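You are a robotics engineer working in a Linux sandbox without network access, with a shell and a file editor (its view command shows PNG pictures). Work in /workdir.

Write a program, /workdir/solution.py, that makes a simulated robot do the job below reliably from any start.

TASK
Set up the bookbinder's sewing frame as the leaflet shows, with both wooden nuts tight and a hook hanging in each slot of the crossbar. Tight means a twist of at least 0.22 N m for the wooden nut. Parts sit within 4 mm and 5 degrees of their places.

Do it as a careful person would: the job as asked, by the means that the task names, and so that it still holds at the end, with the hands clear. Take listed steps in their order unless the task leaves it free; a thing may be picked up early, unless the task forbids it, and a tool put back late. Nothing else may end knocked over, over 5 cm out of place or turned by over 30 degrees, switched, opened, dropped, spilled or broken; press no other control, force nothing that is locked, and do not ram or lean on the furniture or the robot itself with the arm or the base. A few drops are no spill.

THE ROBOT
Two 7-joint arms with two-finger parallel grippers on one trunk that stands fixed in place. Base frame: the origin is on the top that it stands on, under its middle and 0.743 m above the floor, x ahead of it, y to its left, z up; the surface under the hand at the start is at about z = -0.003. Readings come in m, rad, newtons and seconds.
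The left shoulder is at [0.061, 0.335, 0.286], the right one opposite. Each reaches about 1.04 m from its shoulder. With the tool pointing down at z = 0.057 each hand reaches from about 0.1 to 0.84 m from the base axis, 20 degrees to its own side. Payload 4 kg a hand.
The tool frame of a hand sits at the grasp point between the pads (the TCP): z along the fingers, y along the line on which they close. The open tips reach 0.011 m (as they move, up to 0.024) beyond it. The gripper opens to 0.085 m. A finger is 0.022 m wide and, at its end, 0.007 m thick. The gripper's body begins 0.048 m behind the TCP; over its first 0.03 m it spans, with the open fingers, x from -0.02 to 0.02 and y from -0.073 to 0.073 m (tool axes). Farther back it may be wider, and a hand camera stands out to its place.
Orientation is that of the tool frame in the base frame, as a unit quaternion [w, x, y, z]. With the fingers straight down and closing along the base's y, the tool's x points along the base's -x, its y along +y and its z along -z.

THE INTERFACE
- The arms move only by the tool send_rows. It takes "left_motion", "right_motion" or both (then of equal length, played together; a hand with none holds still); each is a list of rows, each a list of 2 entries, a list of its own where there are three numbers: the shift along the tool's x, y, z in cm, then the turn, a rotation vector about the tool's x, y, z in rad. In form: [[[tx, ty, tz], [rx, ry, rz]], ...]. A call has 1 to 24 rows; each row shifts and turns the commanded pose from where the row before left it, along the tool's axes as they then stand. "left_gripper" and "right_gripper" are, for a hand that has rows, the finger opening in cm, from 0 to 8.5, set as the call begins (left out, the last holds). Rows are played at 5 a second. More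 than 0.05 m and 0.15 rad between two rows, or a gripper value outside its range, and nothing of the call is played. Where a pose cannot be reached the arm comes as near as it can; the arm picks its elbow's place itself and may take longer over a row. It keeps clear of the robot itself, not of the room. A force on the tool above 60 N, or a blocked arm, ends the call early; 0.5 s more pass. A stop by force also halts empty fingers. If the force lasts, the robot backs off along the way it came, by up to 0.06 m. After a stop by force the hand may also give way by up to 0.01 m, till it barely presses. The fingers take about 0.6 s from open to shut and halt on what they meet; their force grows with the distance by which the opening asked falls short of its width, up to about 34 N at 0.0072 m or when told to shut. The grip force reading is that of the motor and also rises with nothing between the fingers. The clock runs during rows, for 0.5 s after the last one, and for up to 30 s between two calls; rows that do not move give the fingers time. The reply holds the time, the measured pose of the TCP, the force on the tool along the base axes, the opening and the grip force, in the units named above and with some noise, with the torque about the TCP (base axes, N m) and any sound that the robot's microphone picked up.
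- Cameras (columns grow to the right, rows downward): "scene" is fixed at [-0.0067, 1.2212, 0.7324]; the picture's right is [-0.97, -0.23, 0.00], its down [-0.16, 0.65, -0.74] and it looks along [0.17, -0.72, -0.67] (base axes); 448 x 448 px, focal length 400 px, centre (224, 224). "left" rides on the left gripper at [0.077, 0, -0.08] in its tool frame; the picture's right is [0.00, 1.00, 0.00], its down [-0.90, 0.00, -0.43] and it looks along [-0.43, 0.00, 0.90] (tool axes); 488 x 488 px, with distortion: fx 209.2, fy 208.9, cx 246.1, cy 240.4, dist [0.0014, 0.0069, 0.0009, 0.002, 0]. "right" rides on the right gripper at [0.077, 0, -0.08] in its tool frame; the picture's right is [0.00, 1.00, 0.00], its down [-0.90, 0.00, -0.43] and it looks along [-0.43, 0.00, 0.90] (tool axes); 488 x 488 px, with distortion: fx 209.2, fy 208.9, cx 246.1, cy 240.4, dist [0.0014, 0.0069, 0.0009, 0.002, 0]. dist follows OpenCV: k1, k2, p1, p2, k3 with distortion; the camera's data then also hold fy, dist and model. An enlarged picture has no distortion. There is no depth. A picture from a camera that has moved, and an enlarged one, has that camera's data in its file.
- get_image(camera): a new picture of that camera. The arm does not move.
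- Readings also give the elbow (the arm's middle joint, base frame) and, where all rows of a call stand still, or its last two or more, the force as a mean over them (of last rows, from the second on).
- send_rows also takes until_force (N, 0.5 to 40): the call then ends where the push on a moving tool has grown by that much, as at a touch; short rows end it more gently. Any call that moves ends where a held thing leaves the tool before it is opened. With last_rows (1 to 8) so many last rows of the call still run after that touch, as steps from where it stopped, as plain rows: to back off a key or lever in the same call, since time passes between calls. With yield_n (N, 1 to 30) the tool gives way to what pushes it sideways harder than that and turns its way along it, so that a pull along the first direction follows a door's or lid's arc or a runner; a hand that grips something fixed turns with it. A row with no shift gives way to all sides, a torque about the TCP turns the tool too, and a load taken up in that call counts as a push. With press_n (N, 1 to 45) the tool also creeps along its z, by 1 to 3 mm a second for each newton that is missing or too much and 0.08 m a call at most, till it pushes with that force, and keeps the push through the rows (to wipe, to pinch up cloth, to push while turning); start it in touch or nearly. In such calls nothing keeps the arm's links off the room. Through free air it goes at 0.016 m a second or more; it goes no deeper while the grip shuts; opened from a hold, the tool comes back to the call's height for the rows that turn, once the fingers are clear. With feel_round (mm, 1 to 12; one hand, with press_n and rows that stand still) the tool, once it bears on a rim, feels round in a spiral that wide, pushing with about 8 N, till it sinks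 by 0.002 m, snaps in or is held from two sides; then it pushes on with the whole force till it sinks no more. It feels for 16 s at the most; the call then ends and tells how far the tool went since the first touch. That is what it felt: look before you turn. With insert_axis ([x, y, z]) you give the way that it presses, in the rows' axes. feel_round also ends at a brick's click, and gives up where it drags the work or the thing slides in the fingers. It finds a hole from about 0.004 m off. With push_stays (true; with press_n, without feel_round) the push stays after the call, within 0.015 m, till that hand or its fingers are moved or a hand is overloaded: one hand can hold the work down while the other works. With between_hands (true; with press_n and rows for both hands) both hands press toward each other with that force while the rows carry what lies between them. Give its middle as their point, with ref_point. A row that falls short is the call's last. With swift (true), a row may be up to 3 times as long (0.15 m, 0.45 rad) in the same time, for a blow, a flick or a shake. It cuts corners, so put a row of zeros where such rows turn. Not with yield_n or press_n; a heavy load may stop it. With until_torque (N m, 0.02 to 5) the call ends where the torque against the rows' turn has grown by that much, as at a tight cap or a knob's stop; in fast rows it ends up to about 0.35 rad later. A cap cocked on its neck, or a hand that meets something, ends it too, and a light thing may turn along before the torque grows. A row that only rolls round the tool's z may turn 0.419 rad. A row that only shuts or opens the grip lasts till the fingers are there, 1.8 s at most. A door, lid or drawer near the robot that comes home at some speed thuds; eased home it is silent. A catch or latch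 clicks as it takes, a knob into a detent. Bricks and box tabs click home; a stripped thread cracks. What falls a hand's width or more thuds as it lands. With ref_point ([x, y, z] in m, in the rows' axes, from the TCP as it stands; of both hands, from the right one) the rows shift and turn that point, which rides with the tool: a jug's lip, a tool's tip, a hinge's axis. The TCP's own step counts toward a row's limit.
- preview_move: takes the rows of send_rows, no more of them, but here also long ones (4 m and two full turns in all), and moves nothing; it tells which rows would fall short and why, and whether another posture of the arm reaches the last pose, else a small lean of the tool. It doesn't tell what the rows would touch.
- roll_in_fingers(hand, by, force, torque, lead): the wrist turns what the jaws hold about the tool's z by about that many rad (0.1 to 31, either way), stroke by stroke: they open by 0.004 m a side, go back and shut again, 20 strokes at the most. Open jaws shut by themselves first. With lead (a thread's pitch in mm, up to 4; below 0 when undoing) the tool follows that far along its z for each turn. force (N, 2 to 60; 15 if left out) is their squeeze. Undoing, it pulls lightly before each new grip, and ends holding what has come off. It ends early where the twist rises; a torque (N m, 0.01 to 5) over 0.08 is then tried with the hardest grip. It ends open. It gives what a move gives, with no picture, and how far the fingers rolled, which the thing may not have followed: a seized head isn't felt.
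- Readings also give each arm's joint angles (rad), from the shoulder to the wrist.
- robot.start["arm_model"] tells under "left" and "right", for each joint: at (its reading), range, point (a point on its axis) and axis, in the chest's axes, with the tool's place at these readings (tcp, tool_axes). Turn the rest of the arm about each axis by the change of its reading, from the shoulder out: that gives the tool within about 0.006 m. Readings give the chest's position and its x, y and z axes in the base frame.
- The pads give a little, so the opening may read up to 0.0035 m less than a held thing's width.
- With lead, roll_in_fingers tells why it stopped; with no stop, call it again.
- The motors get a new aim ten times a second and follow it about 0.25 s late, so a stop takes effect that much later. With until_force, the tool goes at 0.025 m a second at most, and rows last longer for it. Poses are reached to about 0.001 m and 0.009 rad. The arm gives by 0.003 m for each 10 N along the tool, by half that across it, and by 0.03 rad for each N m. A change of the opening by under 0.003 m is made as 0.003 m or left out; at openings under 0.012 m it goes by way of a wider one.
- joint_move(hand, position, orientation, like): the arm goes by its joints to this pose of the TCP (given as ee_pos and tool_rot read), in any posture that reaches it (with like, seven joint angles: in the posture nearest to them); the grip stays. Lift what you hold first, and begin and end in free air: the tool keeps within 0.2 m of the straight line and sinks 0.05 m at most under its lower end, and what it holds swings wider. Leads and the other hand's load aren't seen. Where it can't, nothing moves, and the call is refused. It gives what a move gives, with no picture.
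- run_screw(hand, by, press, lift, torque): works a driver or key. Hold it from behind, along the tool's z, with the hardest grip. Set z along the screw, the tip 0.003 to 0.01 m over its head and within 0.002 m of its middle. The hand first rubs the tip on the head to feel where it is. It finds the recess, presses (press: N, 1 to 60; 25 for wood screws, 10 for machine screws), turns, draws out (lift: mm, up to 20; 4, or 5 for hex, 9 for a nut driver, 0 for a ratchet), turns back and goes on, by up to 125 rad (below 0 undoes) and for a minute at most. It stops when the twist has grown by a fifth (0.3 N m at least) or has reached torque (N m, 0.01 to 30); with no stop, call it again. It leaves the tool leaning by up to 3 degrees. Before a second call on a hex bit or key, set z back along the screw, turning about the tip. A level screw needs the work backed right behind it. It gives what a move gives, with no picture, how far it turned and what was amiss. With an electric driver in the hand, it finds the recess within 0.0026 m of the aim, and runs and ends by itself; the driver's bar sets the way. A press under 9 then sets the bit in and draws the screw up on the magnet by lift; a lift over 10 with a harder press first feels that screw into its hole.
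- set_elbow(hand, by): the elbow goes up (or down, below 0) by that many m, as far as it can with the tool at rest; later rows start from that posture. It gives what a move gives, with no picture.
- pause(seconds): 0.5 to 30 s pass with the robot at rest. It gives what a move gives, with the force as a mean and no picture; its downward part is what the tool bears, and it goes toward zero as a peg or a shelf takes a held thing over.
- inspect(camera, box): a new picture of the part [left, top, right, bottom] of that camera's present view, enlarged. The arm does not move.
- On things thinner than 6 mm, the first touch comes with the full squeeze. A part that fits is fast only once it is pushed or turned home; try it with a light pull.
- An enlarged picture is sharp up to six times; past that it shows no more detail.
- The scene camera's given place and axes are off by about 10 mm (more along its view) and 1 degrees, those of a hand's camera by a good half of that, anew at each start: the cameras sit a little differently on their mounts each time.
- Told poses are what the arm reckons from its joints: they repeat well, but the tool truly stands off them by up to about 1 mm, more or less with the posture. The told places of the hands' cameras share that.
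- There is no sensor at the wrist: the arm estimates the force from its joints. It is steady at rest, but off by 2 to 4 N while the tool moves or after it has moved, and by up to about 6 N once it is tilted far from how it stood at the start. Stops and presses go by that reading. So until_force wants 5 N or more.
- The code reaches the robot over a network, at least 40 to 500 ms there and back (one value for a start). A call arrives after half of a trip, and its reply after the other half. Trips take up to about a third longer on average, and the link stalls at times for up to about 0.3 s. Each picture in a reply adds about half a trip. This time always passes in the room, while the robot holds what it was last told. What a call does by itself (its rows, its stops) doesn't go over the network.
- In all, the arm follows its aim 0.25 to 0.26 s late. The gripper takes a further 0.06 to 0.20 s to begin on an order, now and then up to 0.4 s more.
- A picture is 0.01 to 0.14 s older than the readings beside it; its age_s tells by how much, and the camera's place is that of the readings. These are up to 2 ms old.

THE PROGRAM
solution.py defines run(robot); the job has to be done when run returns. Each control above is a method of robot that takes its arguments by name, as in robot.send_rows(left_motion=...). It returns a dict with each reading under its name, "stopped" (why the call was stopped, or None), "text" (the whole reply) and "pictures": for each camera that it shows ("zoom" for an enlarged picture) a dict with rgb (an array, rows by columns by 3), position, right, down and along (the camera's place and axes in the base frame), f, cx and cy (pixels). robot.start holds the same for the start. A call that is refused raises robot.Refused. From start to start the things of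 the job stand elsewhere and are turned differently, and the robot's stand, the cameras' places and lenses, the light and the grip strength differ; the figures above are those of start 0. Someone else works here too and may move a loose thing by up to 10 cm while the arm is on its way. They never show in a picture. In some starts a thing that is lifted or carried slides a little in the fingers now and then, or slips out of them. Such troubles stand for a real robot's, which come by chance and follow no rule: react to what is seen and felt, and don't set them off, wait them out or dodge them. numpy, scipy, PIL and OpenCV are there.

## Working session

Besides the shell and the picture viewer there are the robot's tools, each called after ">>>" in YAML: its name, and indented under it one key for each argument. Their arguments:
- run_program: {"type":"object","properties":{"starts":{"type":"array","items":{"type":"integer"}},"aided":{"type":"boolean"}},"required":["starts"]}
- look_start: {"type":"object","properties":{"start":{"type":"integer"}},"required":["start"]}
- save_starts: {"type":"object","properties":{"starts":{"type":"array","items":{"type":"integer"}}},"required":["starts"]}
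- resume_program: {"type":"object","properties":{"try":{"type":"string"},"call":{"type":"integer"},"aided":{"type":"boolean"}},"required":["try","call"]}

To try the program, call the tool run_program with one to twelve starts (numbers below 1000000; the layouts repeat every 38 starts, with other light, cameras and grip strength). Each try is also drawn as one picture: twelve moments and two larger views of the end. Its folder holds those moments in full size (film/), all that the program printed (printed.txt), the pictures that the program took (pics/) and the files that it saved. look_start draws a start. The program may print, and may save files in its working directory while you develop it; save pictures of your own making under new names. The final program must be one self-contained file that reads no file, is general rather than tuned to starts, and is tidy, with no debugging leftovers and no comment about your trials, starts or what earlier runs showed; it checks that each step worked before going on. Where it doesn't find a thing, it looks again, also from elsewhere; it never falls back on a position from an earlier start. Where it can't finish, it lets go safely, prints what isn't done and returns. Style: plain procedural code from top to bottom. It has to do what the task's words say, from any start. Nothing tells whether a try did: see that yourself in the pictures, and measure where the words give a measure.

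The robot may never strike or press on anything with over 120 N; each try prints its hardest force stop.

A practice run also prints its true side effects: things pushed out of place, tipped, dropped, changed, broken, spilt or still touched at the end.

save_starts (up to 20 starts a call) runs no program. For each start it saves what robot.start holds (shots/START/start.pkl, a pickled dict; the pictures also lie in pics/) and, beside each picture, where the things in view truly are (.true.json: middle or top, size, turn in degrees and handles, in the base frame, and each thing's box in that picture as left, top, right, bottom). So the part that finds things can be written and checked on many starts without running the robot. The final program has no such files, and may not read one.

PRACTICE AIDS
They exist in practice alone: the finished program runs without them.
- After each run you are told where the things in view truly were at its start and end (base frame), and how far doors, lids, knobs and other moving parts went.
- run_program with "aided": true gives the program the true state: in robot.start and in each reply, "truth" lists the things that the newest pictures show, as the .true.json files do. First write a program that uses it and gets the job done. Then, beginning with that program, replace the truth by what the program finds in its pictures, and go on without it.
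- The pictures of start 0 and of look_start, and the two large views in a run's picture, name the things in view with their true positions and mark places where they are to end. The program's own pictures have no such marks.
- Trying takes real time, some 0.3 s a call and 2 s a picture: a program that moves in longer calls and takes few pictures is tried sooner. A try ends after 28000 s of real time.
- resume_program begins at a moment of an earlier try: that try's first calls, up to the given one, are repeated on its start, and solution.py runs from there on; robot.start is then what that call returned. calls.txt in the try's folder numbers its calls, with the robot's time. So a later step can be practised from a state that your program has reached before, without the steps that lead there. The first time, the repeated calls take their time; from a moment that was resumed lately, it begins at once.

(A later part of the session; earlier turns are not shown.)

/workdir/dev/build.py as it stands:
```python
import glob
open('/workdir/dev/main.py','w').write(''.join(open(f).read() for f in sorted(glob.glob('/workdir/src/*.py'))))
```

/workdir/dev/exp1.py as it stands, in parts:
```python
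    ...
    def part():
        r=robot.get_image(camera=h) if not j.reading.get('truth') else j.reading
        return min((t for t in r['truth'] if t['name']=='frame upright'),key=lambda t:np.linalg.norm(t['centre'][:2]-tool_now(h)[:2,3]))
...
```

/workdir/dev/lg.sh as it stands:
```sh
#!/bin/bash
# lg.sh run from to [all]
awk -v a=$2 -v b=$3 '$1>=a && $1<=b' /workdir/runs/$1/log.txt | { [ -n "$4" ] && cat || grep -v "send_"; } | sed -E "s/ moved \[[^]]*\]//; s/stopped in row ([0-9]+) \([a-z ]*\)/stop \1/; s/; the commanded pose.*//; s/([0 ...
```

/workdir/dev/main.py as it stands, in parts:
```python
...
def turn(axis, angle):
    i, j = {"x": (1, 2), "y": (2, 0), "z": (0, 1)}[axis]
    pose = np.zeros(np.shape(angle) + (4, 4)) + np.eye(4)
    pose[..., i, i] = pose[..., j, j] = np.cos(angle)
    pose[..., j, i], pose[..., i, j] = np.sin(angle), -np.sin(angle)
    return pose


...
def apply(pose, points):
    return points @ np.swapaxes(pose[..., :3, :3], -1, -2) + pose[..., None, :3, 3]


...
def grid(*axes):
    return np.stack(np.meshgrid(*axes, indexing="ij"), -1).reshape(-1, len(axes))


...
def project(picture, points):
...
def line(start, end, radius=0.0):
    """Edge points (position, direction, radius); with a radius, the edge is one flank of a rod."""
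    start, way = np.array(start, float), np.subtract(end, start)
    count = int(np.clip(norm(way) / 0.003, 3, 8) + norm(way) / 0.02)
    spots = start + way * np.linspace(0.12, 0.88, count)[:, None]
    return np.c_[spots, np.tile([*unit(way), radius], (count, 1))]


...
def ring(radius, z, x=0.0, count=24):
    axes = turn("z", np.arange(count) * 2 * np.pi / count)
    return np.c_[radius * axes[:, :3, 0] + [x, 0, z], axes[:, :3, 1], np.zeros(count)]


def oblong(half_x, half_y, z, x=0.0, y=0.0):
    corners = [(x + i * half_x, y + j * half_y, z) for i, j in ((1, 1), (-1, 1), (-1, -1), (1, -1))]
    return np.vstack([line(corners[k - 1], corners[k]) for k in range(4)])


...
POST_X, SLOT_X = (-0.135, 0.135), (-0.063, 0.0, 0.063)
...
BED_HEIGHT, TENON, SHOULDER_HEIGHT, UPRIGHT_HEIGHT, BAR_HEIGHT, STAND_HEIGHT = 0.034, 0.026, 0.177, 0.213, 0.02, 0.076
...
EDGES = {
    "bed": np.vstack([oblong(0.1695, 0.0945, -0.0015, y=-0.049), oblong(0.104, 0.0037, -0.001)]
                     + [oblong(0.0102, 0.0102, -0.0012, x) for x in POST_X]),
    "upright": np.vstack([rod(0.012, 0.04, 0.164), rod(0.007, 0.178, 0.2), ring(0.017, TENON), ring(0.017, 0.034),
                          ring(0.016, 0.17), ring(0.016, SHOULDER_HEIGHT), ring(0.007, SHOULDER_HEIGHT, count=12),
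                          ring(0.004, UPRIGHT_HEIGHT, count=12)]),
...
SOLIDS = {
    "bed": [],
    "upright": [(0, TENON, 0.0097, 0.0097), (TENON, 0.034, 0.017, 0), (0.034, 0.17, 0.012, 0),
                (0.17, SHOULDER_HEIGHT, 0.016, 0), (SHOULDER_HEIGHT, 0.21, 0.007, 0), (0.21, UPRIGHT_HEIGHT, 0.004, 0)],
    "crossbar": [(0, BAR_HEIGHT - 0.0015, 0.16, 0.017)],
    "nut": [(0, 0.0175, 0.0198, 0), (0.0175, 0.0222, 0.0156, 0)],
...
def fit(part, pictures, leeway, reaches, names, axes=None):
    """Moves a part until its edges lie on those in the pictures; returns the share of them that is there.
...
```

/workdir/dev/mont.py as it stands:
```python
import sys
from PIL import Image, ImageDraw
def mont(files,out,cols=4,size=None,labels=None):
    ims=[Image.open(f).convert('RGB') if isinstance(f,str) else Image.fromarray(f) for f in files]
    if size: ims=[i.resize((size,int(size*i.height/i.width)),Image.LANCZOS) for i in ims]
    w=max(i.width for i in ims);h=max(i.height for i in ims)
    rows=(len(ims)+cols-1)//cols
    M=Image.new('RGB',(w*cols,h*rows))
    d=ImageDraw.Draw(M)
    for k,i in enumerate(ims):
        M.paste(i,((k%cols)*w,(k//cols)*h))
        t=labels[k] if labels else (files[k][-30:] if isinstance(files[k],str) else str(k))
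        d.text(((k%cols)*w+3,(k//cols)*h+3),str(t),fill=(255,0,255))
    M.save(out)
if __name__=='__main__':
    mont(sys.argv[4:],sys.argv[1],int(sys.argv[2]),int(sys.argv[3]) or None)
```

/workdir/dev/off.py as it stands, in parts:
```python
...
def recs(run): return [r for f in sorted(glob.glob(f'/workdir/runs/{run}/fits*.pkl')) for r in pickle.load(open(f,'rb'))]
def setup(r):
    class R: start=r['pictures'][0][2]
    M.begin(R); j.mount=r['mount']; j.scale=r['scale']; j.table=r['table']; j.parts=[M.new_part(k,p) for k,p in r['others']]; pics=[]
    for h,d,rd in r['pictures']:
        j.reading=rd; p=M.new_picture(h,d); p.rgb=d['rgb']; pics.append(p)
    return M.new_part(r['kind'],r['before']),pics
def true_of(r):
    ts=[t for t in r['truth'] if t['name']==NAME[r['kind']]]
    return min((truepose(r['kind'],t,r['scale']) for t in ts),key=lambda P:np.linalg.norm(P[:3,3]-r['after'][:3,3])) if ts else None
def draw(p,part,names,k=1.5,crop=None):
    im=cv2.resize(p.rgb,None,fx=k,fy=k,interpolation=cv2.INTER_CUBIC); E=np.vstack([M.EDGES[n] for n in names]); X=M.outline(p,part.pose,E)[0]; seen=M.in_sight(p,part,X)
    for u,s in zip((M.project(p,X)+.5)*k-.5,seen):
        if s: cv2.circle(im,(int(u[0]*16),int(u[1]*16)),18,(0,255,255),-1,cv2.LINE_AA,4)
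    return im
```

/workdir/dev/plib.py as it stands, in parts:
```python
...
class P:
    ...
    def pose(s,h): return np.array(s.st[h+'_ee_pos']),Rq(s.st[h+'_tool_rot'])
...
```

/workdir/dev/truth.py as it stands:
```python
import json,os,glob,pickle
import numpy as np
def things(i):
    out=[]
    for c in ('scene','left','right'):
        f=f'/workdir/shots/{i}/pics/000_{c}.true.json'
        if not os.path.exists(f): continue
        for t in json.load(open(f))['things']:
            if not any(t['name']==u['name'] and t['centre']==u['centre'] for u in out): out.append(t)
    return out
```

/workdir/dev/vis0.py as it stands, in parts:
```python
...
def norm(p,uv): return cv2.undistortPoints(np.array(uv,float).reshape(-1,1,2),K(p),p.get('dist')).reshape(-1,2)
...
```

>>> run_program:
  starts: [0,1,2,3,5,6]
  aided: true

```text
start 0: the program ran to its end; ended at 692 s after 410 calls; force stops 0; side effects: sf nut1 is still touched; picture: runs/020_start0/film.png
truly, at the start (base frame, m): sewing frame bed middle [0.341, 0.372, 0.014], turned 169.0 degrees; frame upright middle [0.312, 0.546, 0.102], turned 53.0 degrees; frame upright middle [0.07, 0.58, 0.102], turned 114.0 degrees; crossbar middle [0.37, 0.646, 0.007], turned -4.0 degrees; tape hook middle [0.181, 0.187, 0.053], turned -103.0 degrees; tape hook middle [0.169, 0.134, 0.053], turned -103.0 degrees; tape hook middle [0.156, 0.081, 0.053], turned -103.0 degrees; wooden nut middle [0.195, 0.774, 0.009], turned 150.0 degrees; wooden nut middle [0.185, 0.896, 0.009], turned 32.0 degrees; letter o type middle [0.339, -0.04, 0.014], turned -93.0 degrees; letter a type middle [0.289, -0.037, 0.014], turned -93.0 degrees; letter p type middle [0.337, -0.085, 0.014], turned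 -93.0 degrees; letter e type middle [0.286, -0.082, 0.014], turned -93.0 degrees; hook stand middle [0.169, 0.134, 0.035], turned -103.0 degrees; letter r type middle [0.334, -0.129, 0.014], turned -93.0 degrees; letter g type middle [0.284, -0.127, 0.014], turned -93.0 degrees
truly, at the end (base frame, m): sewing frame bed middle [0.341, 0.372, 0.014], turned 169.0 degrees; frame upright middle [0.201, 0.348, 0.11], turned 79.0 degrees; frame upright middle [0.463, 0.298, 0.11], turned 79.0 degrees; crossbar middle [0.332, 0.323, 0.189], turned -11.0 degrees; tape hook middle [0.181, 0.187, 0.053], turned -103.0 degrees; tape hook middle [0.169, 0.134, 0.053], turned -103.0 degrees; tape hook middle [0.156, 0.081, 0.053], turned -103.0 degrees; wooden nut middle [0.463, 0.298, 0.211], turned 79.0 degrees; wooden nut middle [0.199, 0.347, 0.275], turned 81.0 degrees; hook stand middle [0.169, 0.134, 0.035], turned -103.0 degrees; leaflet middle [0.603, -0.395, 0.135], turned -93.0 degrees; steel chase middle [0.29, -0.377, 0.006], turned -93.0 degrees
Trouble: the upright does not go in
Trouble: the crossbar is not where it was
Trouble: the crossbar is not where it was
Trouble: the crossbar is not where it was
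stopped by the wrapper

start 1: the program ran to its end; ended at 647 s after 303 calls; force stops 0; side effects: sf nut0 is still touched; picture: runs/020_start1/film.png
truly, at the start (base frame, m): sewing frame bed middle [0.446, 0.291, 0.016], turned -90.0 degrees; frame upright middle [0.506, 0.59, 0.108], turned 124.0 degrees; frame upright middle [0.483, 0.702, 0.108], turned -6.0 degrees; crossbar middle [0.379, 0.528, 0.009], turned -5.0 degrees; tape hook middle [0.154, 0.023, 0.057], turned -77.0 degrees; tape hook middle [0.168, -0.032, 0.057], turned -77.0 degrees; wooden nut middle [0.215, 0.299, 0.011], turned -47.0 degrees; wooden nut middle [0.298, 0.812, 0.011], turned 15.0 degrees; upright stand middle [0.387, 0.655, 0.015], turned -95.0 degrees; leaflet middle [0.706, 0.297, 0.138], turned -95.0 degrees; letter o type middle [0.347, -0.173, 0.015], turned -95.0 degrees; hook stand middle [0.154, 0.023, 0.038], turned -77.0 degrees; letter a type middle [0.298, -0.169, 0.015], turned -95.0 degrees; letter p type middle [0.343, -0.216, 0.015], turned -95.0 degrees; letter e type middle [0.294, -0.212, 0.015], turned -95.0 degrees; letter r type middle [0.339, -0.26, 0.015], turned -95.0 degrees
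truly, at the end (base frame, m): sewing frame bed middle [0.446, 0.291, 0.016], turned -90.0 degrees; frame upright middle [0.497, 0.152, 0.116], turned 89.0 degrees; frame upright middle [0.498, 0.43, 0.116], turned 0.0 degrees; crossbar middle [0.497, 0.291, 0.199], turned -91.0 degrees; tape hook middle [0.141, 0.079, 0.057], turned -77.0 degrees; tape hook middle [0.154, 0.023, 0.057], turned -77.0 degrees; tape hook middle [0.168, -0.032, 0.057], turned -77.0 degrees; wooden nut middle [0.499, 0.432, 0.288], turned -137.0 degrees; wooden nut middle [0.497, 0.152, 0.222], turned -154.0 degrees; leaflet middle [0.706, 0.297, 0.138], turned -95.0 degrees; upright stand middle [0.387, 0.655, 0.015], turned -95.0 degrees; letter y type middle [0.332, -0.346, 0.015], turned -95.0 degrees; letter t type middle [0.335, -0.303, 0.015], turned -95.0 degrees; letter l type middle [0.283, -0.342, 0.015], turned -95.0 degrees; letter h type middle [0.287, -0.299, 0.015], turned -95.0 degrees; letter r type middle [0.339, -0.26, 0.015], turned -95.0 degrees
Trouble: the crossbar is not in its place
Trouble: the nut is not between the fingers
Trouble: the nut is not where it was
Trouble: the crossbar is not where it was
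stopped by the wrapper

start 2: the program ran to its end; ended at 342 s after 197 calls; force stops 0; side effects: sf nut1 is still touched; picture: runs/020_start2/film.png
truly, at the start (base frame, m): sewing frame bed middle [0.36, 0.453, 0.014], turned 147.0 degrees; frame upright middle [0.552, 0.66, 0.106], turned -45.0 degrees; frame upright middle [0.768, 0.562, 0.106], turned 57.0 degrees; crossbar middle [0.613, 0.526, 0.007], turned -38.0 degrees; tape hook middle [0.25, 0.183, 0.055], turned -103.0 degrees; tape hook middle [0.237, 0.127, 0.055], turned -103.0 degrees; tape hook middle [0.224, 0.071, 0.055], turned -103.0 degrees; wooden nut middle [0.746, 0.744, 0.009], turned -145.0 degrees; wooden nut middle [0.629, 0.403, 0.009], turned 153.0 degrees; hook stand middle [0.237, 0.127, 0.036], turned -103.0 degrees; upright stand middle [0.668, 0.643, 0.033], turned -128.0 degrees; leaflet middle [0.609, 0.131, 0.123], turned -128.0 degrees; letter o type middle [0.178, -0.023, 0.014], turned -128.0 degrees; letter a type middle [0.138, 0.009, 0.014], turned -128.0 degrees; letter p type middle [0.15, -0.058, 0.014], turned -128.0 degrees; letter e type middle [0.111, -0.026, 0.014], turned -128.0 degrees
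truly, at the end (base frame, m): sewing frame bed middle [0.36, 0.453, 0.014], turned 147.0 degrees; frame upright middle [0.45, 0.334, 0.115], turned -33.0 degrees; frame upright middle [0.214, 0.485, 0.115], turned 147.0 degrees; crossbar middle [0.333, 0.41, 0.198], turned -33.0 degrees; tape hook middle [0.25, 0.183, 0.055], turned -103.0 degrees; tape hook middle [0.237, 0.127, 0.055], turned -103.0 degrees; tape hook middle [0.224, 0.071, 0.055], turned -103.0 degrees; wooden nut middle [0.746, 0.744, 0.009], turned -145.0 degrees; wooden nut middle [0.215, 0.485, 0.287], turned 120.0 degrees; leaflet middle [0.189, -0.465, 0.123], turned -128.0 degrees
Trouble: the crossbar is not where it was
Trouble: the crossbar is not where it was
Trouble: the crossbar is not where it was
Trouble: the crossbar is not where it was
stopped by the wrapper

start 3: the program ran to its end; ended at 376 s after 209 calls; force stops 0; side effects: sf nut1 is still touched; picture: runs/020_start3/film.png
truly, at the start (base frame, m): sewing frame bed middle [0.291, 0.439, 0.01], turned 144.0 degrees; frame upright middle [0.583, 0.812, 0.099], turned 61.0 degrees; frame upright middle [0.503, 0.701, 0.099], turned 110.0 degrees; crossbar middle [0.442, 0.65, 0.003], turned 137.0 degrees; tape hook middle [0.19, 0.254, 0.05], turned -125.0 degrees; tape hook middle [0.159, 0.209, 0.05], turned -125.0 degrees; tape hook middle [0.128, 0.163, 0.05], turned -125.0 degrees; wooden nut middle [0.781, 0.594, 0.005], turned 162.0 degrees; wooden nut middle [0.658, 0.373, 0.005], turned -162.0 degrees; letter o type middle [0.181, -0.017, 0.012], turned -129.0 degrees; letter a type middle [0.139, 0.018, 0.012], turned -129.0 degrees; letter p type middle [0.15, -0.055, 0.012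], turned -129.0 degrees; hook stand middle [0.159, 0.209, 0.031], turned -125.0 degrees; letter e type middle [0.108, -0.02, 0.012], turned -129.0 degrees; upright stand middle [0.673, 0.637, 0.009], turned -129.0 degrees; letter r type middle [0.12, -0.093, 0.012], turned -129.0 degrees
truly, at the end (base frame, m): sewing frame bed middle [0.291, 0.439, 0.01], turned 144.0 degrees; frame upright middle [0.152, 0.479, 0.107], turned 143.0 degrees; frame upright middle [0.37, 0.319, 0.107], turned 144.0 degrees; crossbar middle [0.261, 0.399, 0.187], turned 143.0 degrees; tape hook middle [0.19, 0.254, 0.05], turned -125.0 degrees; tape hook middle [0.159, 0.209, 0.05], turned -125.0 degrees; tape hook middle [0.128, 0.163, 0.05], turned -125.0 degrees; wooden nut middle [0.781, 0.594, 0.005], turned 162.0 degrees; wooden nut middle [0.368, 0.32, 0.273], turned -168.0 degrees; hook stand middle [0.159, 0.209, 0.031], turned -125.0 degrees; leaflet middle [0.72, 0.199, 0.123], turned -124.0 degrees; leaflet middle [0.18, -0.464, 0.123], turned -129.0 degrees
Trouble: the crossbar is not between the fingers
Trouble: the crossbar is not where it was
Trouble: the crossbar is not where it was
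Trouble: the crossbar is not where it was
stopped by the wrapper

start 5: the program ran to its end; ended at 343 s after 196 calls; force stops 0; side effects: sf nut0 is still touched; picture: runs/020_start5/film.png
truly, at the start (base frame, m): sewing frame bed middle [0.351, 0.447, 0.009], turned 65.0 degrees; frame upright middle [0.734, 0.511, 0.1], turned -15.0 degrees; frame upright middle [0.779, 0.706, 0.1], turned -133.0 degrees; crossbar middle [0.595, 0.531, 0.002], turned -38.0 degrees; tape hook middle [0.182, 0.227, 0.049], turned -120.0 degrees; tape hook middle [0.154, 0.178, 0.049], turned -120.0 degrees; tape hook middle [0.125, 0.129, 0.049], turned -120.0 degrees; wooden nut middle [0.471, 0.748, 0.004], turned 161.0 degrees; wooden nut middle [0.591, 0.716, 0.004], turned 99.0 degrees; upright stand middle [0.649, 0.648, 0.008], turned -128.0 degrees; leaflet middle [0.576, 0.185, 0.128], turned -113.0 degrees; letter o type middle [0.161, -0.021, 0.008], turned -128.0 degrees; letter p type middle [0.134, -0.055, 0.008], turned -128.0 degrees; letter a type middle [0.122, 0.01, 0.008], turned -128.0 degrees; hook stand middle [0.154, 0.178, 0.03], turned -120.0 degrees; letter r type middle [0.107, -0.09, 0.008], turned -128.0 degrees
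truly, at the end (base frame, m): sewing frame bed middle [0.351, 0.447, 0.009], turned 65.0 degrees; frame upright middle [0.245, 0.343, 0.109], turned 65.0 degrees; frame upright middle [0.363, 0.595, 0.109], turned -115.0 degrees; crossbar middle [0.305, 0.469, 0.191], turned -115.0 degrees; tape hook middle [0.182, 0.227, 0.049], turned -120.0 degrees; tape hook middle [0.154, 0.178, 0.049], turned -120.0 degrees; tape hook middle [0.125, 0.129, 0.049], turned -120.0 degrees; wooden nut middle [0.364, 0.595, 0.281], turned 137.0 degrees; wooden nut middle [0.591, 0.716, 0.004], turned 99.0 degrees; upright stand middle [0.649, 0.648, 0.008], turned -128.0 degrees; leaflet middle [0.175, -0.462, 0.128], turned -128.0 degrees
Trouble: the crossbar is not where it was
Trouble: the crossbar is not where it was
Trouble: the crossbar is not where it was
Trouble: the crossbar is not where it was
stopped by the wrapper

start 6: the program ran to its end; ended at 664 s after 335 calls; force stops 0; side effects: sf nut1 is still touched; picture: runs/020_start6/film.png
truly, at the start (base frame, m): sewing frame bed middle [0.33, 0.311, 0.013], turned -23.0 degrees; frame upright middle [0.397, 0.657, 0.105], turned -24.0 degrees; frame upright middle [0.144, 0.656, 0.105], turned -117.0 degrees; crossbar middle [0.37, 0.519, 0.006], turned 4.0 degrees; tape hook middle [0.23, 0.089, 0.054], turned -85.0 degrees; tape hook middle [0.235, 0.032, 0.054], turned -85.0 degrees; tape hook middle [0.239, -0.025, 0.054], turned -85.0 degrees; wooden nut middle [0.403, 0.84, 0.008], turned 123.0 degrees; wooden nut middle [0.155, 0.827, 0.008], turned -72.0 degrees; hook stand middle [0.235, 0.032, 0.035], turned -85.0 degrees; upright stand middle [0.328, 0.682, 0.012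], turned -90.0 degrees; letter o type middle [0.354, -0.141, 0.013], turned -90.0 degrees; book middle [0.633, 0.756, 0.033], turned -89.0 degrees; letter a type middle [0.302, -0.141, 0.013], turned -90.0 degrees; book middle [0.633, 0.756, 0.008], turned -93.0 degrees; letter p type middle [0.354, -0.187, 0.013], turned -90.0 degrees
truly, at the end (base frame, m): sewing frame bed middle [0.33, 0.311, 0.013], turned -23.0 degrees; frame upright middle [0.479, 0.305, 0.113], turned -24.0 degrees; frame upright middle [0.221, 0.413, 0.113], turned -113.0 degrees; crossbar middle [0.351, 0.359, 0.196], turned -23.0 degrees; tape hook middle [0.23, 0.089, 0.054], turned -85.0 degrees; tape hook middle [0.235, 0.032, 0.054], turned -85.0 degrees; tape hook middle [0.239, -0.025, 0.054], turned -85.0 degrees; wooden nut middle [0.479, 0.305, 0.22], turned -10.0 degrees; wooden nut middle [0.222, 0.415, 0.284], turned -36.0 degrees; upright stand middle [0.328, 0.682, 0.012], turned -90.0 degrees; steel chase middle [0.321, -0.483, 0.004], turned -90.0 degrees; letter l type middle [0.3, -0.326, 0.013], turned -90.0 degrees; letter y type middle [0.353, -0.326, 0.013], turned -90.0 degrees
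Trouble: the crossbar is not where it was
Trouble: the crossbar is not where it was
Trouble: the crossbar is not where it was
Trouble: the crossbar is not where it was
stopped by the wrapper
```

```bash
cd /workdir && for s in 0 1 2 3 5 6; do echo "== $s"; dev/lg.sh 020_start$s 0 9999 | grep -E "base crossbar|!!|short|twist|plan_turning|tighten" | cut -c1-110 | head -22; done
```

```text
== 0
 222.8 < lower short 22.8
 224.0 !! put_down the upright does not go in
 239.6 < lower short -1.4
 301.8 < lower short -1.8
 340.5 < lower short -1.6
 374.5 base crossbar sup 0.86 at [332. 324. 187.] err [-1.4 0.7 -2.1] yaw 0.1 tilt 0.0/0
 396.2 < lower short 15.3
 401.3 base crossbar sup 0.83 at [330. 323. 187.] err [-1.7 1.3 -2.1] yaw 0.4 tilt 0.0/0
 419.9 < lower short 14.5
 424.7 > tighten nut
 424.7 < plan_turning left tilt 9 n 40
 513.3 < twist_at 0.00
 516.9 < twist_at 0.03
 520.5 < twist_at 0.03
 560.4 < twist_at 0.02
 564.1 < twist_at 0.00
 567.8 < twist_at 0.01
 633.4 < twist_at -0.01
 637.8 < twist_at 0.66
 678.7 base crossbar sup 0.57 at [330. 323. 187.] err [-1.7 0.3 -2.1] yaw 0.4 tilt 0.0/0
 678.7 !! put_down the crossbar is not where it was
 685.3 base crossbar sup 0.58 at [330. 323. 187.] err [-1.7 0.3 -2.1] yaw 0.4 tilt 0.0/0
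== 1
 217.0 < lower short -1.3
 277.1 < lower short -1.2
 329.2 < lower short -1.8
 334.7 !! put_down the crossbar is not in its place
 371.3 base crossbar sup 0.75 at [498. 293. 201.] err [-0. 0.7 1.6] yaw -0.3 tilt 0.0/0
 379.8 < lower short 8.9
 385.2 > tighten nut
 385.2 < plan_turning left tilt 9 n 40
 552.8 < twist_at 0.01
 556.9 < twist_at 0.70
 584.4 !! pick_up the nut is not between the fingers
 592.5 !! pick_up the nut is not where it was
 646.4 base crossbar sup 0.54 at [498. 293. 201.] err [1. 1.7 1.6] yaw 0.7 tilt 0.0/0
 646.4 !! put_down the crossbar is not where it was
== 2
 200.9 < lower short -1.9
 246.0 < lower short -2.0
 286.5 < lower short -2.4
 320.2 base crossbar sup 0.60 at [333. 410. 198.] err [-0. 0.3 -0.4] yaw 0.4 tilt 0.0/0
 320.2 !! put_down the crossbar is not where it was
 327.3 base crossbar sup 0.59 at [333. 410. 198.] err [-0. 0.3 -0.4] yaw 0.4 tilt 0.0/0
 327.3 !! put_down the crossbar is not where it was
 334.3 base crossbar sup 0.58 at [333. 410. 198.] err [-0. 0.3 -0.4] yaw 0.4 tilt 0.0/0
 334.3 !! put_down the crossbar is not where it was
 341.2 base crossbar sup 0.58 at [333. 410. 198.] err [-0. 0.3 -0.4] yaw 0.4 tilt 0.0/0
 341.2 !! put_down the crossbar is not where it was
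== 3
 186.2 < lower short -1.7
 231.0 < lower short -1.4
 250.3 !! pick_up the crossbar is not between the fingers
 258.9 !! pick_up the crossbar is not where it was
 331.4 < lower short -3.0
 367.8 base crossbar sup 0.49 at [260. 399. 185.] err [-1.1 0.5 -2. ] yaw 0.5 tilt 0.0/0
 367.8 !! put_down the crossbar is not where it was
 374.7 base crossbar sup 0.43 at [260. 399. 185.] err [-1.1 0.5 -2. ] yaw 0.5 tilt 0.0/0
 374.7 !! put_down the crossbar is not where it was
== 5
 195.4 < lower short -1.6
 241.7 < lower short -1.9
 287.6 < lower short -1.8
 320.8 base crossbar sup 0.66 at [306. 469. 191.] err [0.6 0. 0.2] yaw -0.0 tilt 0.0/0
 320.8 !! put_down the crossbar is not where it was
 327.8 base crossbar sup 0.65 at [306. 469. 191.] err [0.6 0. 0.2] yaw -0.0 tilt 0.0/0
 327.8 !! put_down the crossbar is not where it was
 334.9 base crossbar sup 0.60 at [306. 469. 191.] err [0.6 0. 0.2] yaw -0.0 tilt 0.0/0
 334.9 !! put_down the crossbar is not where it was
 342.3 base crossbar sup 0.64 at [306. 469. 191.] err [0.6 0. 0.2] yaw -0.0 tilt 0.0/0
 342.3 !! put_down the crossbar is not where it was
== 6
 211.8 < lower short -2.1
 269.7 < lower short 24.0
 289.5 < lower short -2.0
 336.2 < lower short -2.9
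 369.2 base crossbar sup 0.78 at [350. 361. 193.] err [-0.7 2.1 -2.5] yaw 0.0 tilt 0.0/0
 377.6 < lower short 13.6
 382.8 > tighten nut
 382.8 < plan_turning left tilt 9 n 40
 456.1 < twist_at 0.01
 460.4 < twist_at 0.01
 464.6 < twist_at 0.00
 523.8 < twist_at 0.00
 528.2 < twist_at 0.02
 531.8 < twist_at 0.02
 591.3 < twist_at 0.07
 595.4 < twist_at 0.41
 638.9 base crossbar sup 0.40 at [350. 361. 193.] err [-0.7 2.1 -2.5] yaw 0.0 tilt 0.0/0
 638.9 !! put_down the crossbar is not where it was
 646.9 base crossbar sup 0.49 at [350. 361. 193.] err [-0.7 2.1 -2.5] yaw 0.0 tilt 0.0/0
 646.9 !! put_down the crossbar is not where it was
 654.8 base crossbar sup 0.52 at [350. 361. 193.] err [-0.7 2.1 -2.5] yaw 0.0 tilt 0.0/0
 654.8 !! put_down the crossbar is not where it was
```

```bash
cd /workdir && dev/lg.sh 020_start0 150 310 | cut -c1-130; echo; dev/lg.sh 020_start6 215 295 | cut -c1-130; cd dev; python - <<'E'
from off import *
ims=[]
for run in ('020_start2','020_start3','020_start6','020_start0'):
    r=[r for r in recs(run) if r['tag']=='base' and r['kind']=='crossbar'][-1]; part,pics=setup(r); part.pose=true_of(r)
    print(run,[t for t in r['truth'] if t['name']=='crossbar'][0])
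    ims+=[draw(p,part,['crossbar'],1) for p in (pics[0],pics[-1])]
mont(ims,'/tmp/a.png',4)
E
```

```text
 155.6 rest upright sup 0.89 at [ 70. 580. 102.] err [-0.3 0.5 -0.3] yaw 0.3 tilt 0.0/0
 162.2 rest upright sup 0.91 at [ 70. 580. 101.] err [-0.4 0. -0.6] yaw -0.3 tilt 0.0/0
 166.6 < pick_up left tilt -26
 166.6 > put_down left upright
 175.2 held upright sup 0.79 at [463. 300. 186.] err [ 0.2 0.8 -0.2] yaw -9.7 tilt 0.2/0
 175.2 base bed sup 0.92 at [341. 372. 15.] err [0.4 0.3 0.5] yaw 0.0 tilt 0.0/0
 181.6 held upright sup 0.79 at [464. 299. 186.] err [-0.4 1. -0.6] yaw -8.9 tilt 0.3/0
 181.6 base bed sup 0.89 at [341. 372. 15.] err [ 0.5 -0.2 0.5] yaw -0.2 tilt 0.0/0
 187.7 held upright sup 0.79 at [464. 299. 186.] err [-0.3 0.6 -0.8] yaw -8.8 tilt 0.3/0
 187.7 base bed sup 0.92 at [341. 372. 15.] err [ 0.3 -0.4 0.5] yaw 0.0 tilt 0.0/0
 193.8 held upright sup 0.80 at [464. 299. 187.] err [-0.5 0.8 0.1] yaw -8.6 tilt 0.3/0
 193.8 base bed sup 0.92 at [341. 372. 15.] err [ 0.2 -0.5 0.5] yaw -0.0 tilt 0.0/0
 199.7 held upright sup 0.80 at [464. 298. 187.] err [-0.4 0.8 -0.4] yaw -8.1 tilt 0.3/0
 199.7 base bed sup 0.92 at [341. 372. 15.] err [ 0.2 -0.5 0.5] yaw -0.0 tilt 0.0/0
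 222.8 < lower short 22.8
 224.0 !! put_down the upright does not go in
 226.5 > put_down left upright
 229.5 held upright sup 0.79 at [463. 298. 187.] err [-0.1 -0. -0.3] yaw -0.3 tilt 0.4/1
 229.5 base bed sup 0.93 at [341. 371. 15.] err [ 0.4 -0.6 0.5] yaw -0.0 tilt 0.0/0
 239.6 < lower short -1.4
 245.2 rest upright sup 0.77 at [462. 298. 109.] err [-0.6 0.5 -0.6] yaw 0.0 tilt 0.0/0
 245.2 > pick_up upright upright
 250.2 rest upright sup 0.89 at [312. 546. 102.] err [ 0.2 0.2 -0.2] yaw -0.6 tilt 0.0/0
 256.5 rest upright sup 0.90 at [312. 546. 101.] err [-0.1 0.5 -0.6] yaw -0.5 tilt 0.0/0
 260.8 < pick_up left tilt -26
 260.8 > put_down left upright
 265.5 held upright sup 0.85 at [201. 349. 186.] err [-0.3 -0.2 -1. ] yaw 0.6 tilt 0.2/0
 265.5 base bed sup 0.92 at [341. 371. 15.] err [ 0.3 -0.9 0.5] yaw -0.1 tilt 0.0/0
 272.1 held upright sup 0.87 at [201. 349. 187.] err [-0.4 -0.1 -0.3] yaw -0.0 tilt 0.2/0
 272.1 base bed sup 0.92 at [341. 371. 15.] err [ 0.4 -0.8 0.5] yaw -0.1 tilt 0.0/0
 278.6 held upright sup 0.86 at [201. 349. 187.] err [-0.4 -0. -0.3] yaw -0.0 tilt 0.2/0
 278.6 base bed sup 0.92 at [341. 371. 15.] err [ 0.4 -0.8 0.5] yaw -0.1 tilt 0.0/0
 285.1 held upright sup 0.87 at [201. 349. 187.] err [-0.4 -0. -0.3] yaw -0.1 tilt 0.2/0
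 285.1 base bed sup 0.92 at [341. 371. 15.] err [ 0.4 -0.9 0.5] yaw -0.1 tilt 0.0/0
 291.4 held upright sup 0.86 at [201. 349. 187.] err [-0.5 0. -0.3] yaw -0.1 tilt 0.2/0
 291.4 base bed sup 0.92 at [341. 371. 15.] err [ 0.4 -0.9 0.5] yaw -0.1 tilt 0.0/0
 301.8 < lower short -1.8
 306.8 rest upright sup 0.86 at [201. 349. 109.] err [-0.4 0.9 -0.7] yaw -0.1 tilt 0.0/0
 306.8 > pick_up crossbar crossbar

 217.9 rest upright sup 0.85 at [220. 413. 112.] err [-0.8 0.4 -0.9] yaw -0.3 tilt 0.0/0
 217.9 > pick_up upright upright
 224.3 rest upright sup 0.76 at [397. 657. 105.] err [-0.3 0.3 -0.2] yaw 5.9 tilt 0.0/0
 232.2 rest upright sup 0.90 at [396. 658. 104.] err [-1. 0.7 -0.9] yaw 0.3 tilt 0.0/0
 237.6 < pick_up left tilt -26
 237.6 > put_down left upright
 242.4 held upright sup 0.87 at [478. 303. 190.] err [-1.1 0.7 -0.6] yaw 4.8 tilt 0.2/0
 242.4 base bed sup 0.87 at [330. 313. 13.] err [-0. 1.5 0.2] yaw 0.1 tilt 0.0/0
 269.7 < lower short 24.0
 274.5 held upright sup 0.87 at [479. 304. 191.] err [-0.5 1.2 -0.9] yaw 1.8 tilt 0.4/0
 274.5 base bed sup 0.90 at [330. 313. 13.] err [0.3 1.8 0.2] yaw -0.0 tilt 0.0/0
 289.5 < lower short -2.0
020_start2 {'name': 'crossbar', 'centre': [0.333, 0.41, 0.198], 'size': [0.332, 0.035, 0.021], 'yaw': -33.0, 'tilt': 0, 'foot_top_z': [0.187, 0.208]}
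020_start3 {'name': 'crossbar', 'centre': [0.261, 0.399, 0.187], 'size': [0.321, 0.034, 0.02], 'yaw': 143.0, 'tilt': 0, 'foot_top_z': [0.177, 0.197]}
020_start6 {'name': 'crossbar', 'centre': [0.351, 0.359, 0.196], 'size': [0.332, 0.035, 0.021], 'yaw': -23.0, 'tilt': 0, 'foot_top_z': [0.186, 0.207]}
020_start0 {'name': 'crossbar', 'centre': [0.332, 0.323, 0.189], 'size': [0.316, 0.034, 0.02], 'yaw': -11.0, 'tilt': 0, 'foot_top_z': [0.179, 0.199]}
```

View /tmp/a.png

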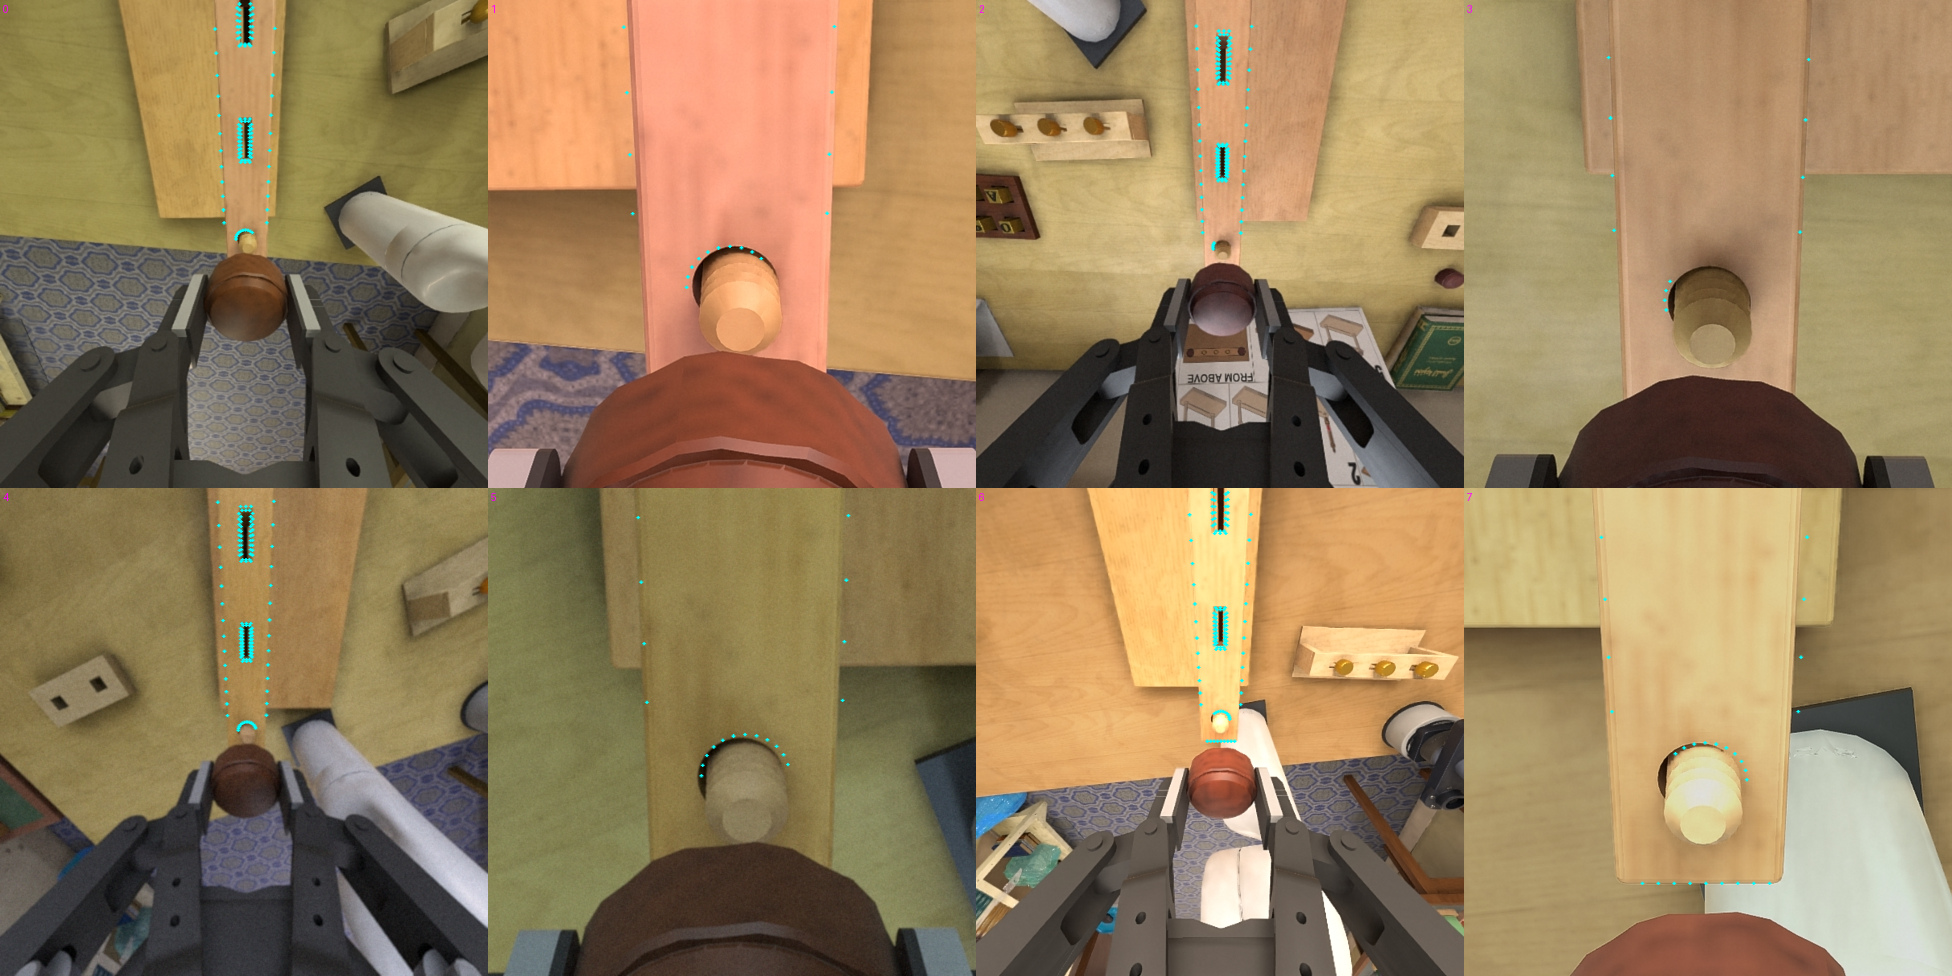

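```bash
cd /workdir/dev; python - <<'E'
from off import *
ims=[]
for run,tag,k in (('020_start0','rest',1),('020_start0','held',0),('020_start6','rest',3),('020_start6','held',1)):
    r=[r for r in recs(run) if r['tag']==tag and r['kind']=='upright'][k]; part,pics=setup(r); part.pose=r['after']
    im=draw(pics[2],part,['tenon'],2); c=(M.project(pics[2],M.apply(part.pose,np.array([[0,0,.012]])))[0]*2).astype(int)
    ims+=[im[max(c[1]-200,0):c[1]+200,c[0]-200:c[0]+200]]
mont(ims,'/tmp/a.png',4)
E
```

```text
(no output)
```

View /tmp/a.png

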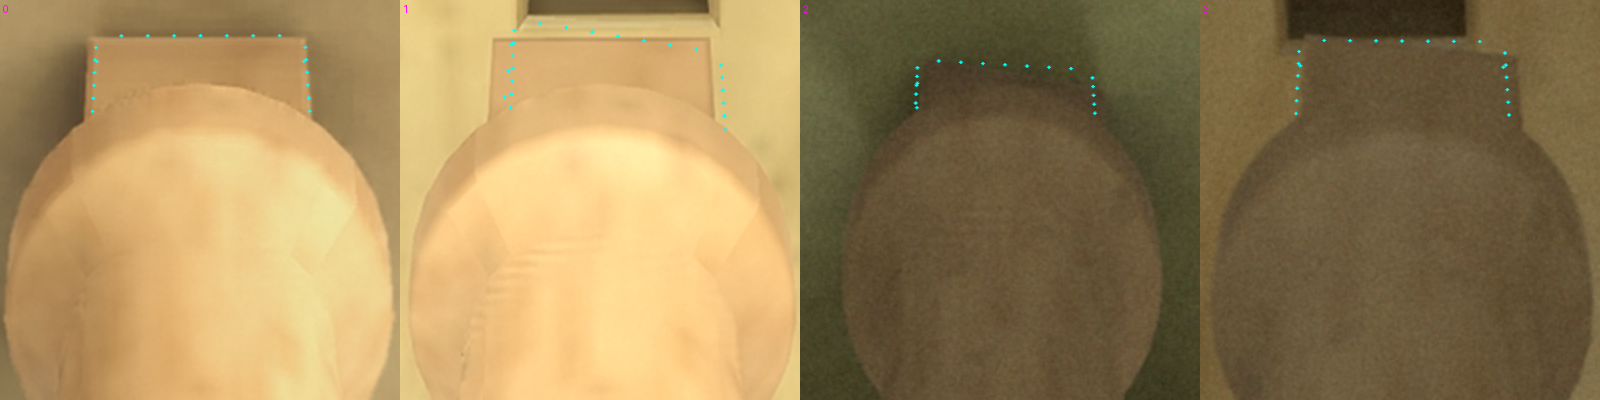

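```bash
cd /workdir/dev; cat > prof.py <<'E'
"""mean edge profile (offset in mm along 'across') of model edges at the fitted pose"""
from off import *
import matplotlib; matplotlib.use('Agg')
E
python -c "import matplotlib" 2>&1 | tail -1; cat > scan2.py <<'E'
from off import *
def allrecs(pat,kind,tags=('rest','held','base'),minsup=0.4):
    for d in sorted(glob.glob('/workdir/runs/'+pat)):
        run=d.split('/')[-1]
        for r in recs(run):
            if r['kind']==kind and r['tag'] in tags and r['support']>minsup and true_of(r) is not None and np.linalg.norm(true_of(r)[:3,3]-r['after'][:3,3])<.005: r['run']=run; yield r
def yawerr(P,T,sym): return (np.degrees(np.arctan2(P[1,0],P[0,0])-np.arctan2(T[1,0],T[0,0]))+sym/2)%sym-sym/2
if __name__=='__main__':
    R=[r for r in allrecs('020_*','upright') if r['tag']=='held' or r['after'][2,3]<r['table']+.004]
    out={}
    for r in R:
        part,pics=setup(r); T=true_of(r)
        for w in (.0095,.0097,.0099,.0100,.0101,.0103):
          for z in (0,.001):
            M.EDGES['tenon']=np.vstack([M.oblong(w,w,z)]+[M.line((x,y,0),(x,y,.02)) for x,y in M.grid([-w,w],[-w,w])]); M.SOLIDS['upright'][0]=(z,M.TENON,w,w)
            part.pose=r['after']@M.turn('z',-np.radians(yawerr(r['after'],T,90)))
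            s=M.fit(part,pics,[.001,.001,0,0,0,0,.05,0],(.002,.001,.0007),['tenon']); out.setdefault((w,z),[]).append((s,yawerr(part.pose,T,90)))
    for k,v in out.items(): v=np.array(v); print(k,len(v),v[:,0].mean().round(3),np.abs(v[:,1]).mean().round(2),np.abs(v[:,1]).max().round(2))
E
python scan2.py
```

```text
ModuleNotFoundError: No module named 'matplotlib'
(0.0095, 0) 49 0.709 0.61 7.97
(0.0095, 0.001) 49 0.71 0.62 7.9
(0.0097, 0) 49 0.738 0.77 7.95
(0.0097, 0.001) 49 0.746 0.63 7.94
(0.0099, 0) 49 0.759 0.74 7.95
(0.0099, 0.001) 49 0.778 0.82 7.9
(0.01, 0) 49 0.794 0.79 5.95
(0.01, 0.001) 49 0.819 0.61 6.01
(0.0101, 0) 49 0.796 0.35 1.76
(0.0101, 0.001) 49 0.822 0.37 1.65
(0.0103, 0) 49 0.753 0.6 4.57
(0.0103, 0.001) 49 0.745 0.52 4.57
```

```bash
cd /workdir/dev; cat > scan3.py <<'E'
from scan2 import *
from main import oblong,ring,POST_X,SLOT_X,BAR_HEIGHT
def bar(w=.017,ze=.0015,slots=((.012,.003,.0012),),hole=.0078):
    return np.vstack([oblong(0.16,w,BAR_HEIGHT-ze)]+[ring(hole,BAR_HEIGHT,x) for x in POST_X]+[oblong(a,b,BAR_HEIGHT-z,x) for x in SLOT_X for a,b,z in slots])
def bed(h=.0102,z=.0012,sw=.0037): return np.vstack([oblong(0.1695,0.0945,-0.0015,y=-0.049),oblong(0.104,sw,-0.001)]+[oblong(h,h,-z,x) for x in POST_X])
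V={'crossbar':{'now':M.EDGES['crossbar'],'inner':bar(),'in.0033':bar(slots=((.0123,.0033,.0012),)),'in.0027':bar(slots=((.0117,.0027,.0012),)),'w.0167':bar(w=.0167),'w.0173':bar(w=.0173),'hole75':bar(hole=.0075),'hole81':bar(hole=.0081)},
   'bed':{'now':bed(),'104':bed(.0104),'106':bed(.0106),'sw40':bed(.0104,sw=.004),'sw34':bed(.0104,sw=.0034)}}
for kind in V:
    out={}
    for r in allrecs('0[12][80]_*',kind,minsup=.39):
        part,pics=setup(r); T=true_of(r)
        for k,E in V[kind].items():
            M.EDGES[kind]=E; part.pose=r['after'].copy(); part.pose[2,3]=T[2,3]
            s=M.fit(part,pics,[.002,.002,0,0,0,.02,0,0],(.004,.002,.001),[kind]); e=(part.pose-T)[:2,3]*1000
            out.setdefault((r['tag'],k),[]).append((s,np.linalg.norm(e),abs(yawerr(part.pose,T,180))))
    for k,v in sorted(out.items()): v=np.array(v); print(kind,k,len(v),'sup',v[:,0].mean().round(3),v[:,0].min().round(2),'err',v[:,1].mean().round(2),v[:,1].max().round(2),v[:,2].mean().round(2))
E
python scan3.py
```

```text
crossbar ('base', 'hole75') 28 sup 0.771 0.52 err 0.98 1.88 0.31
crossbar ('base', 'hole81') 28 sup 0.746 0.46 err 1.14 2.67 0.35
crossbar ('base', 'in.0027') 28 sup 0.797 0.61 err 0.97 2.88 0.29
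crossbar ('base', 'in.0033') 28 sup 0.737 0.52 err 1.11 2.36 0.31
crossbar ('base', 'inner') 28 sup 0.77 0.49 err 1.02 2.56 0.33
crossbar ('base', 'now') 28 sup 0.646 0.42 err 0.79 1.86 0.16
crossbar ('base', 'w.0167') 28 sup 0.769 0.54 err 1.15 2.59 0.38
crossbar ('base', 'w.0173') 28 sup 0.723 0.53 err 1.05 2.59 0.32
crossbar ('held', 'hole75') 7 sup 0.831 0.72 err 0.81 1.52 0.19
crossbar ('held', 'hole81') 7 sup 0.811 0.72 err 0.78 1.52 0.17
crossbar ('held', 'in.0027') 7 sup 0.839 0.82 err 0.8 1.22 0.18
crossbar ('held', 'in.0033') 7 sup 0.622 0.44 err 0.93 1.62 0.21
crossbar ('held', 'inner') 7 sup 0.816 0.72 err 0.84 1.52 0.17
crossbar ('held', 'now') 7 sup 0.593 0.5 err 0.88 1.73 0.18
crossbar ('held', 'w.0167') 7 sup 0.819 0.78 err 0.78 1.54 0.28
crossbar ('held', 'w.0173') 7 sup 0.763 0.62 err 0.93 1.52 0.16
crossbar ('rest', 'hole75') 23 sup 0.81 0.56 err 0.72 1.96 0.27
crossbar ('rest', 'hole81') 23 sup 0.781 0.54 err 0.85 2.14 0.28
crossbar ('rest', 'in.0027') 23 sup 0.834 0.59 err 0.77 1.66 0.26
crossbar ('rest', 'in.0033') 23 sup 0.622 0.5 err 0.91 2.37 0.29
crossbar ('rest', 'inner') 23 sup 0.799 0.54 err 0.72 1.93 0.24
crossbar ('rest', 'now') 23 sup 0.624 0.44 err 0.75 1.66 0.23
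crossbar ('rest', 'w.0167') 23 sup 0.798 0.58 err 0.67 1.93 0.25
crossbar ('rest', 'w.0173') 23 sup 0.7 0.31 err 0.82 1.96 0.28
bed ('base', '104') 39 sup 0.823 0.69 err 1.07 2.8 0.19
bed ('base', '106') 39 sup 0.795 0.65 err 1.21 2.8 0.19
bed ('base', 'now') 39 sup 0.889 0.75 err 1.05 2.8 0.2
bed ('base', 'sw34') 39 sup 0.824 0.72 err 1.11 2.79 0.21
bed ('base', 'sw40') 39 sup 0.802 0.67 err 1.04 2.66 0.19
```

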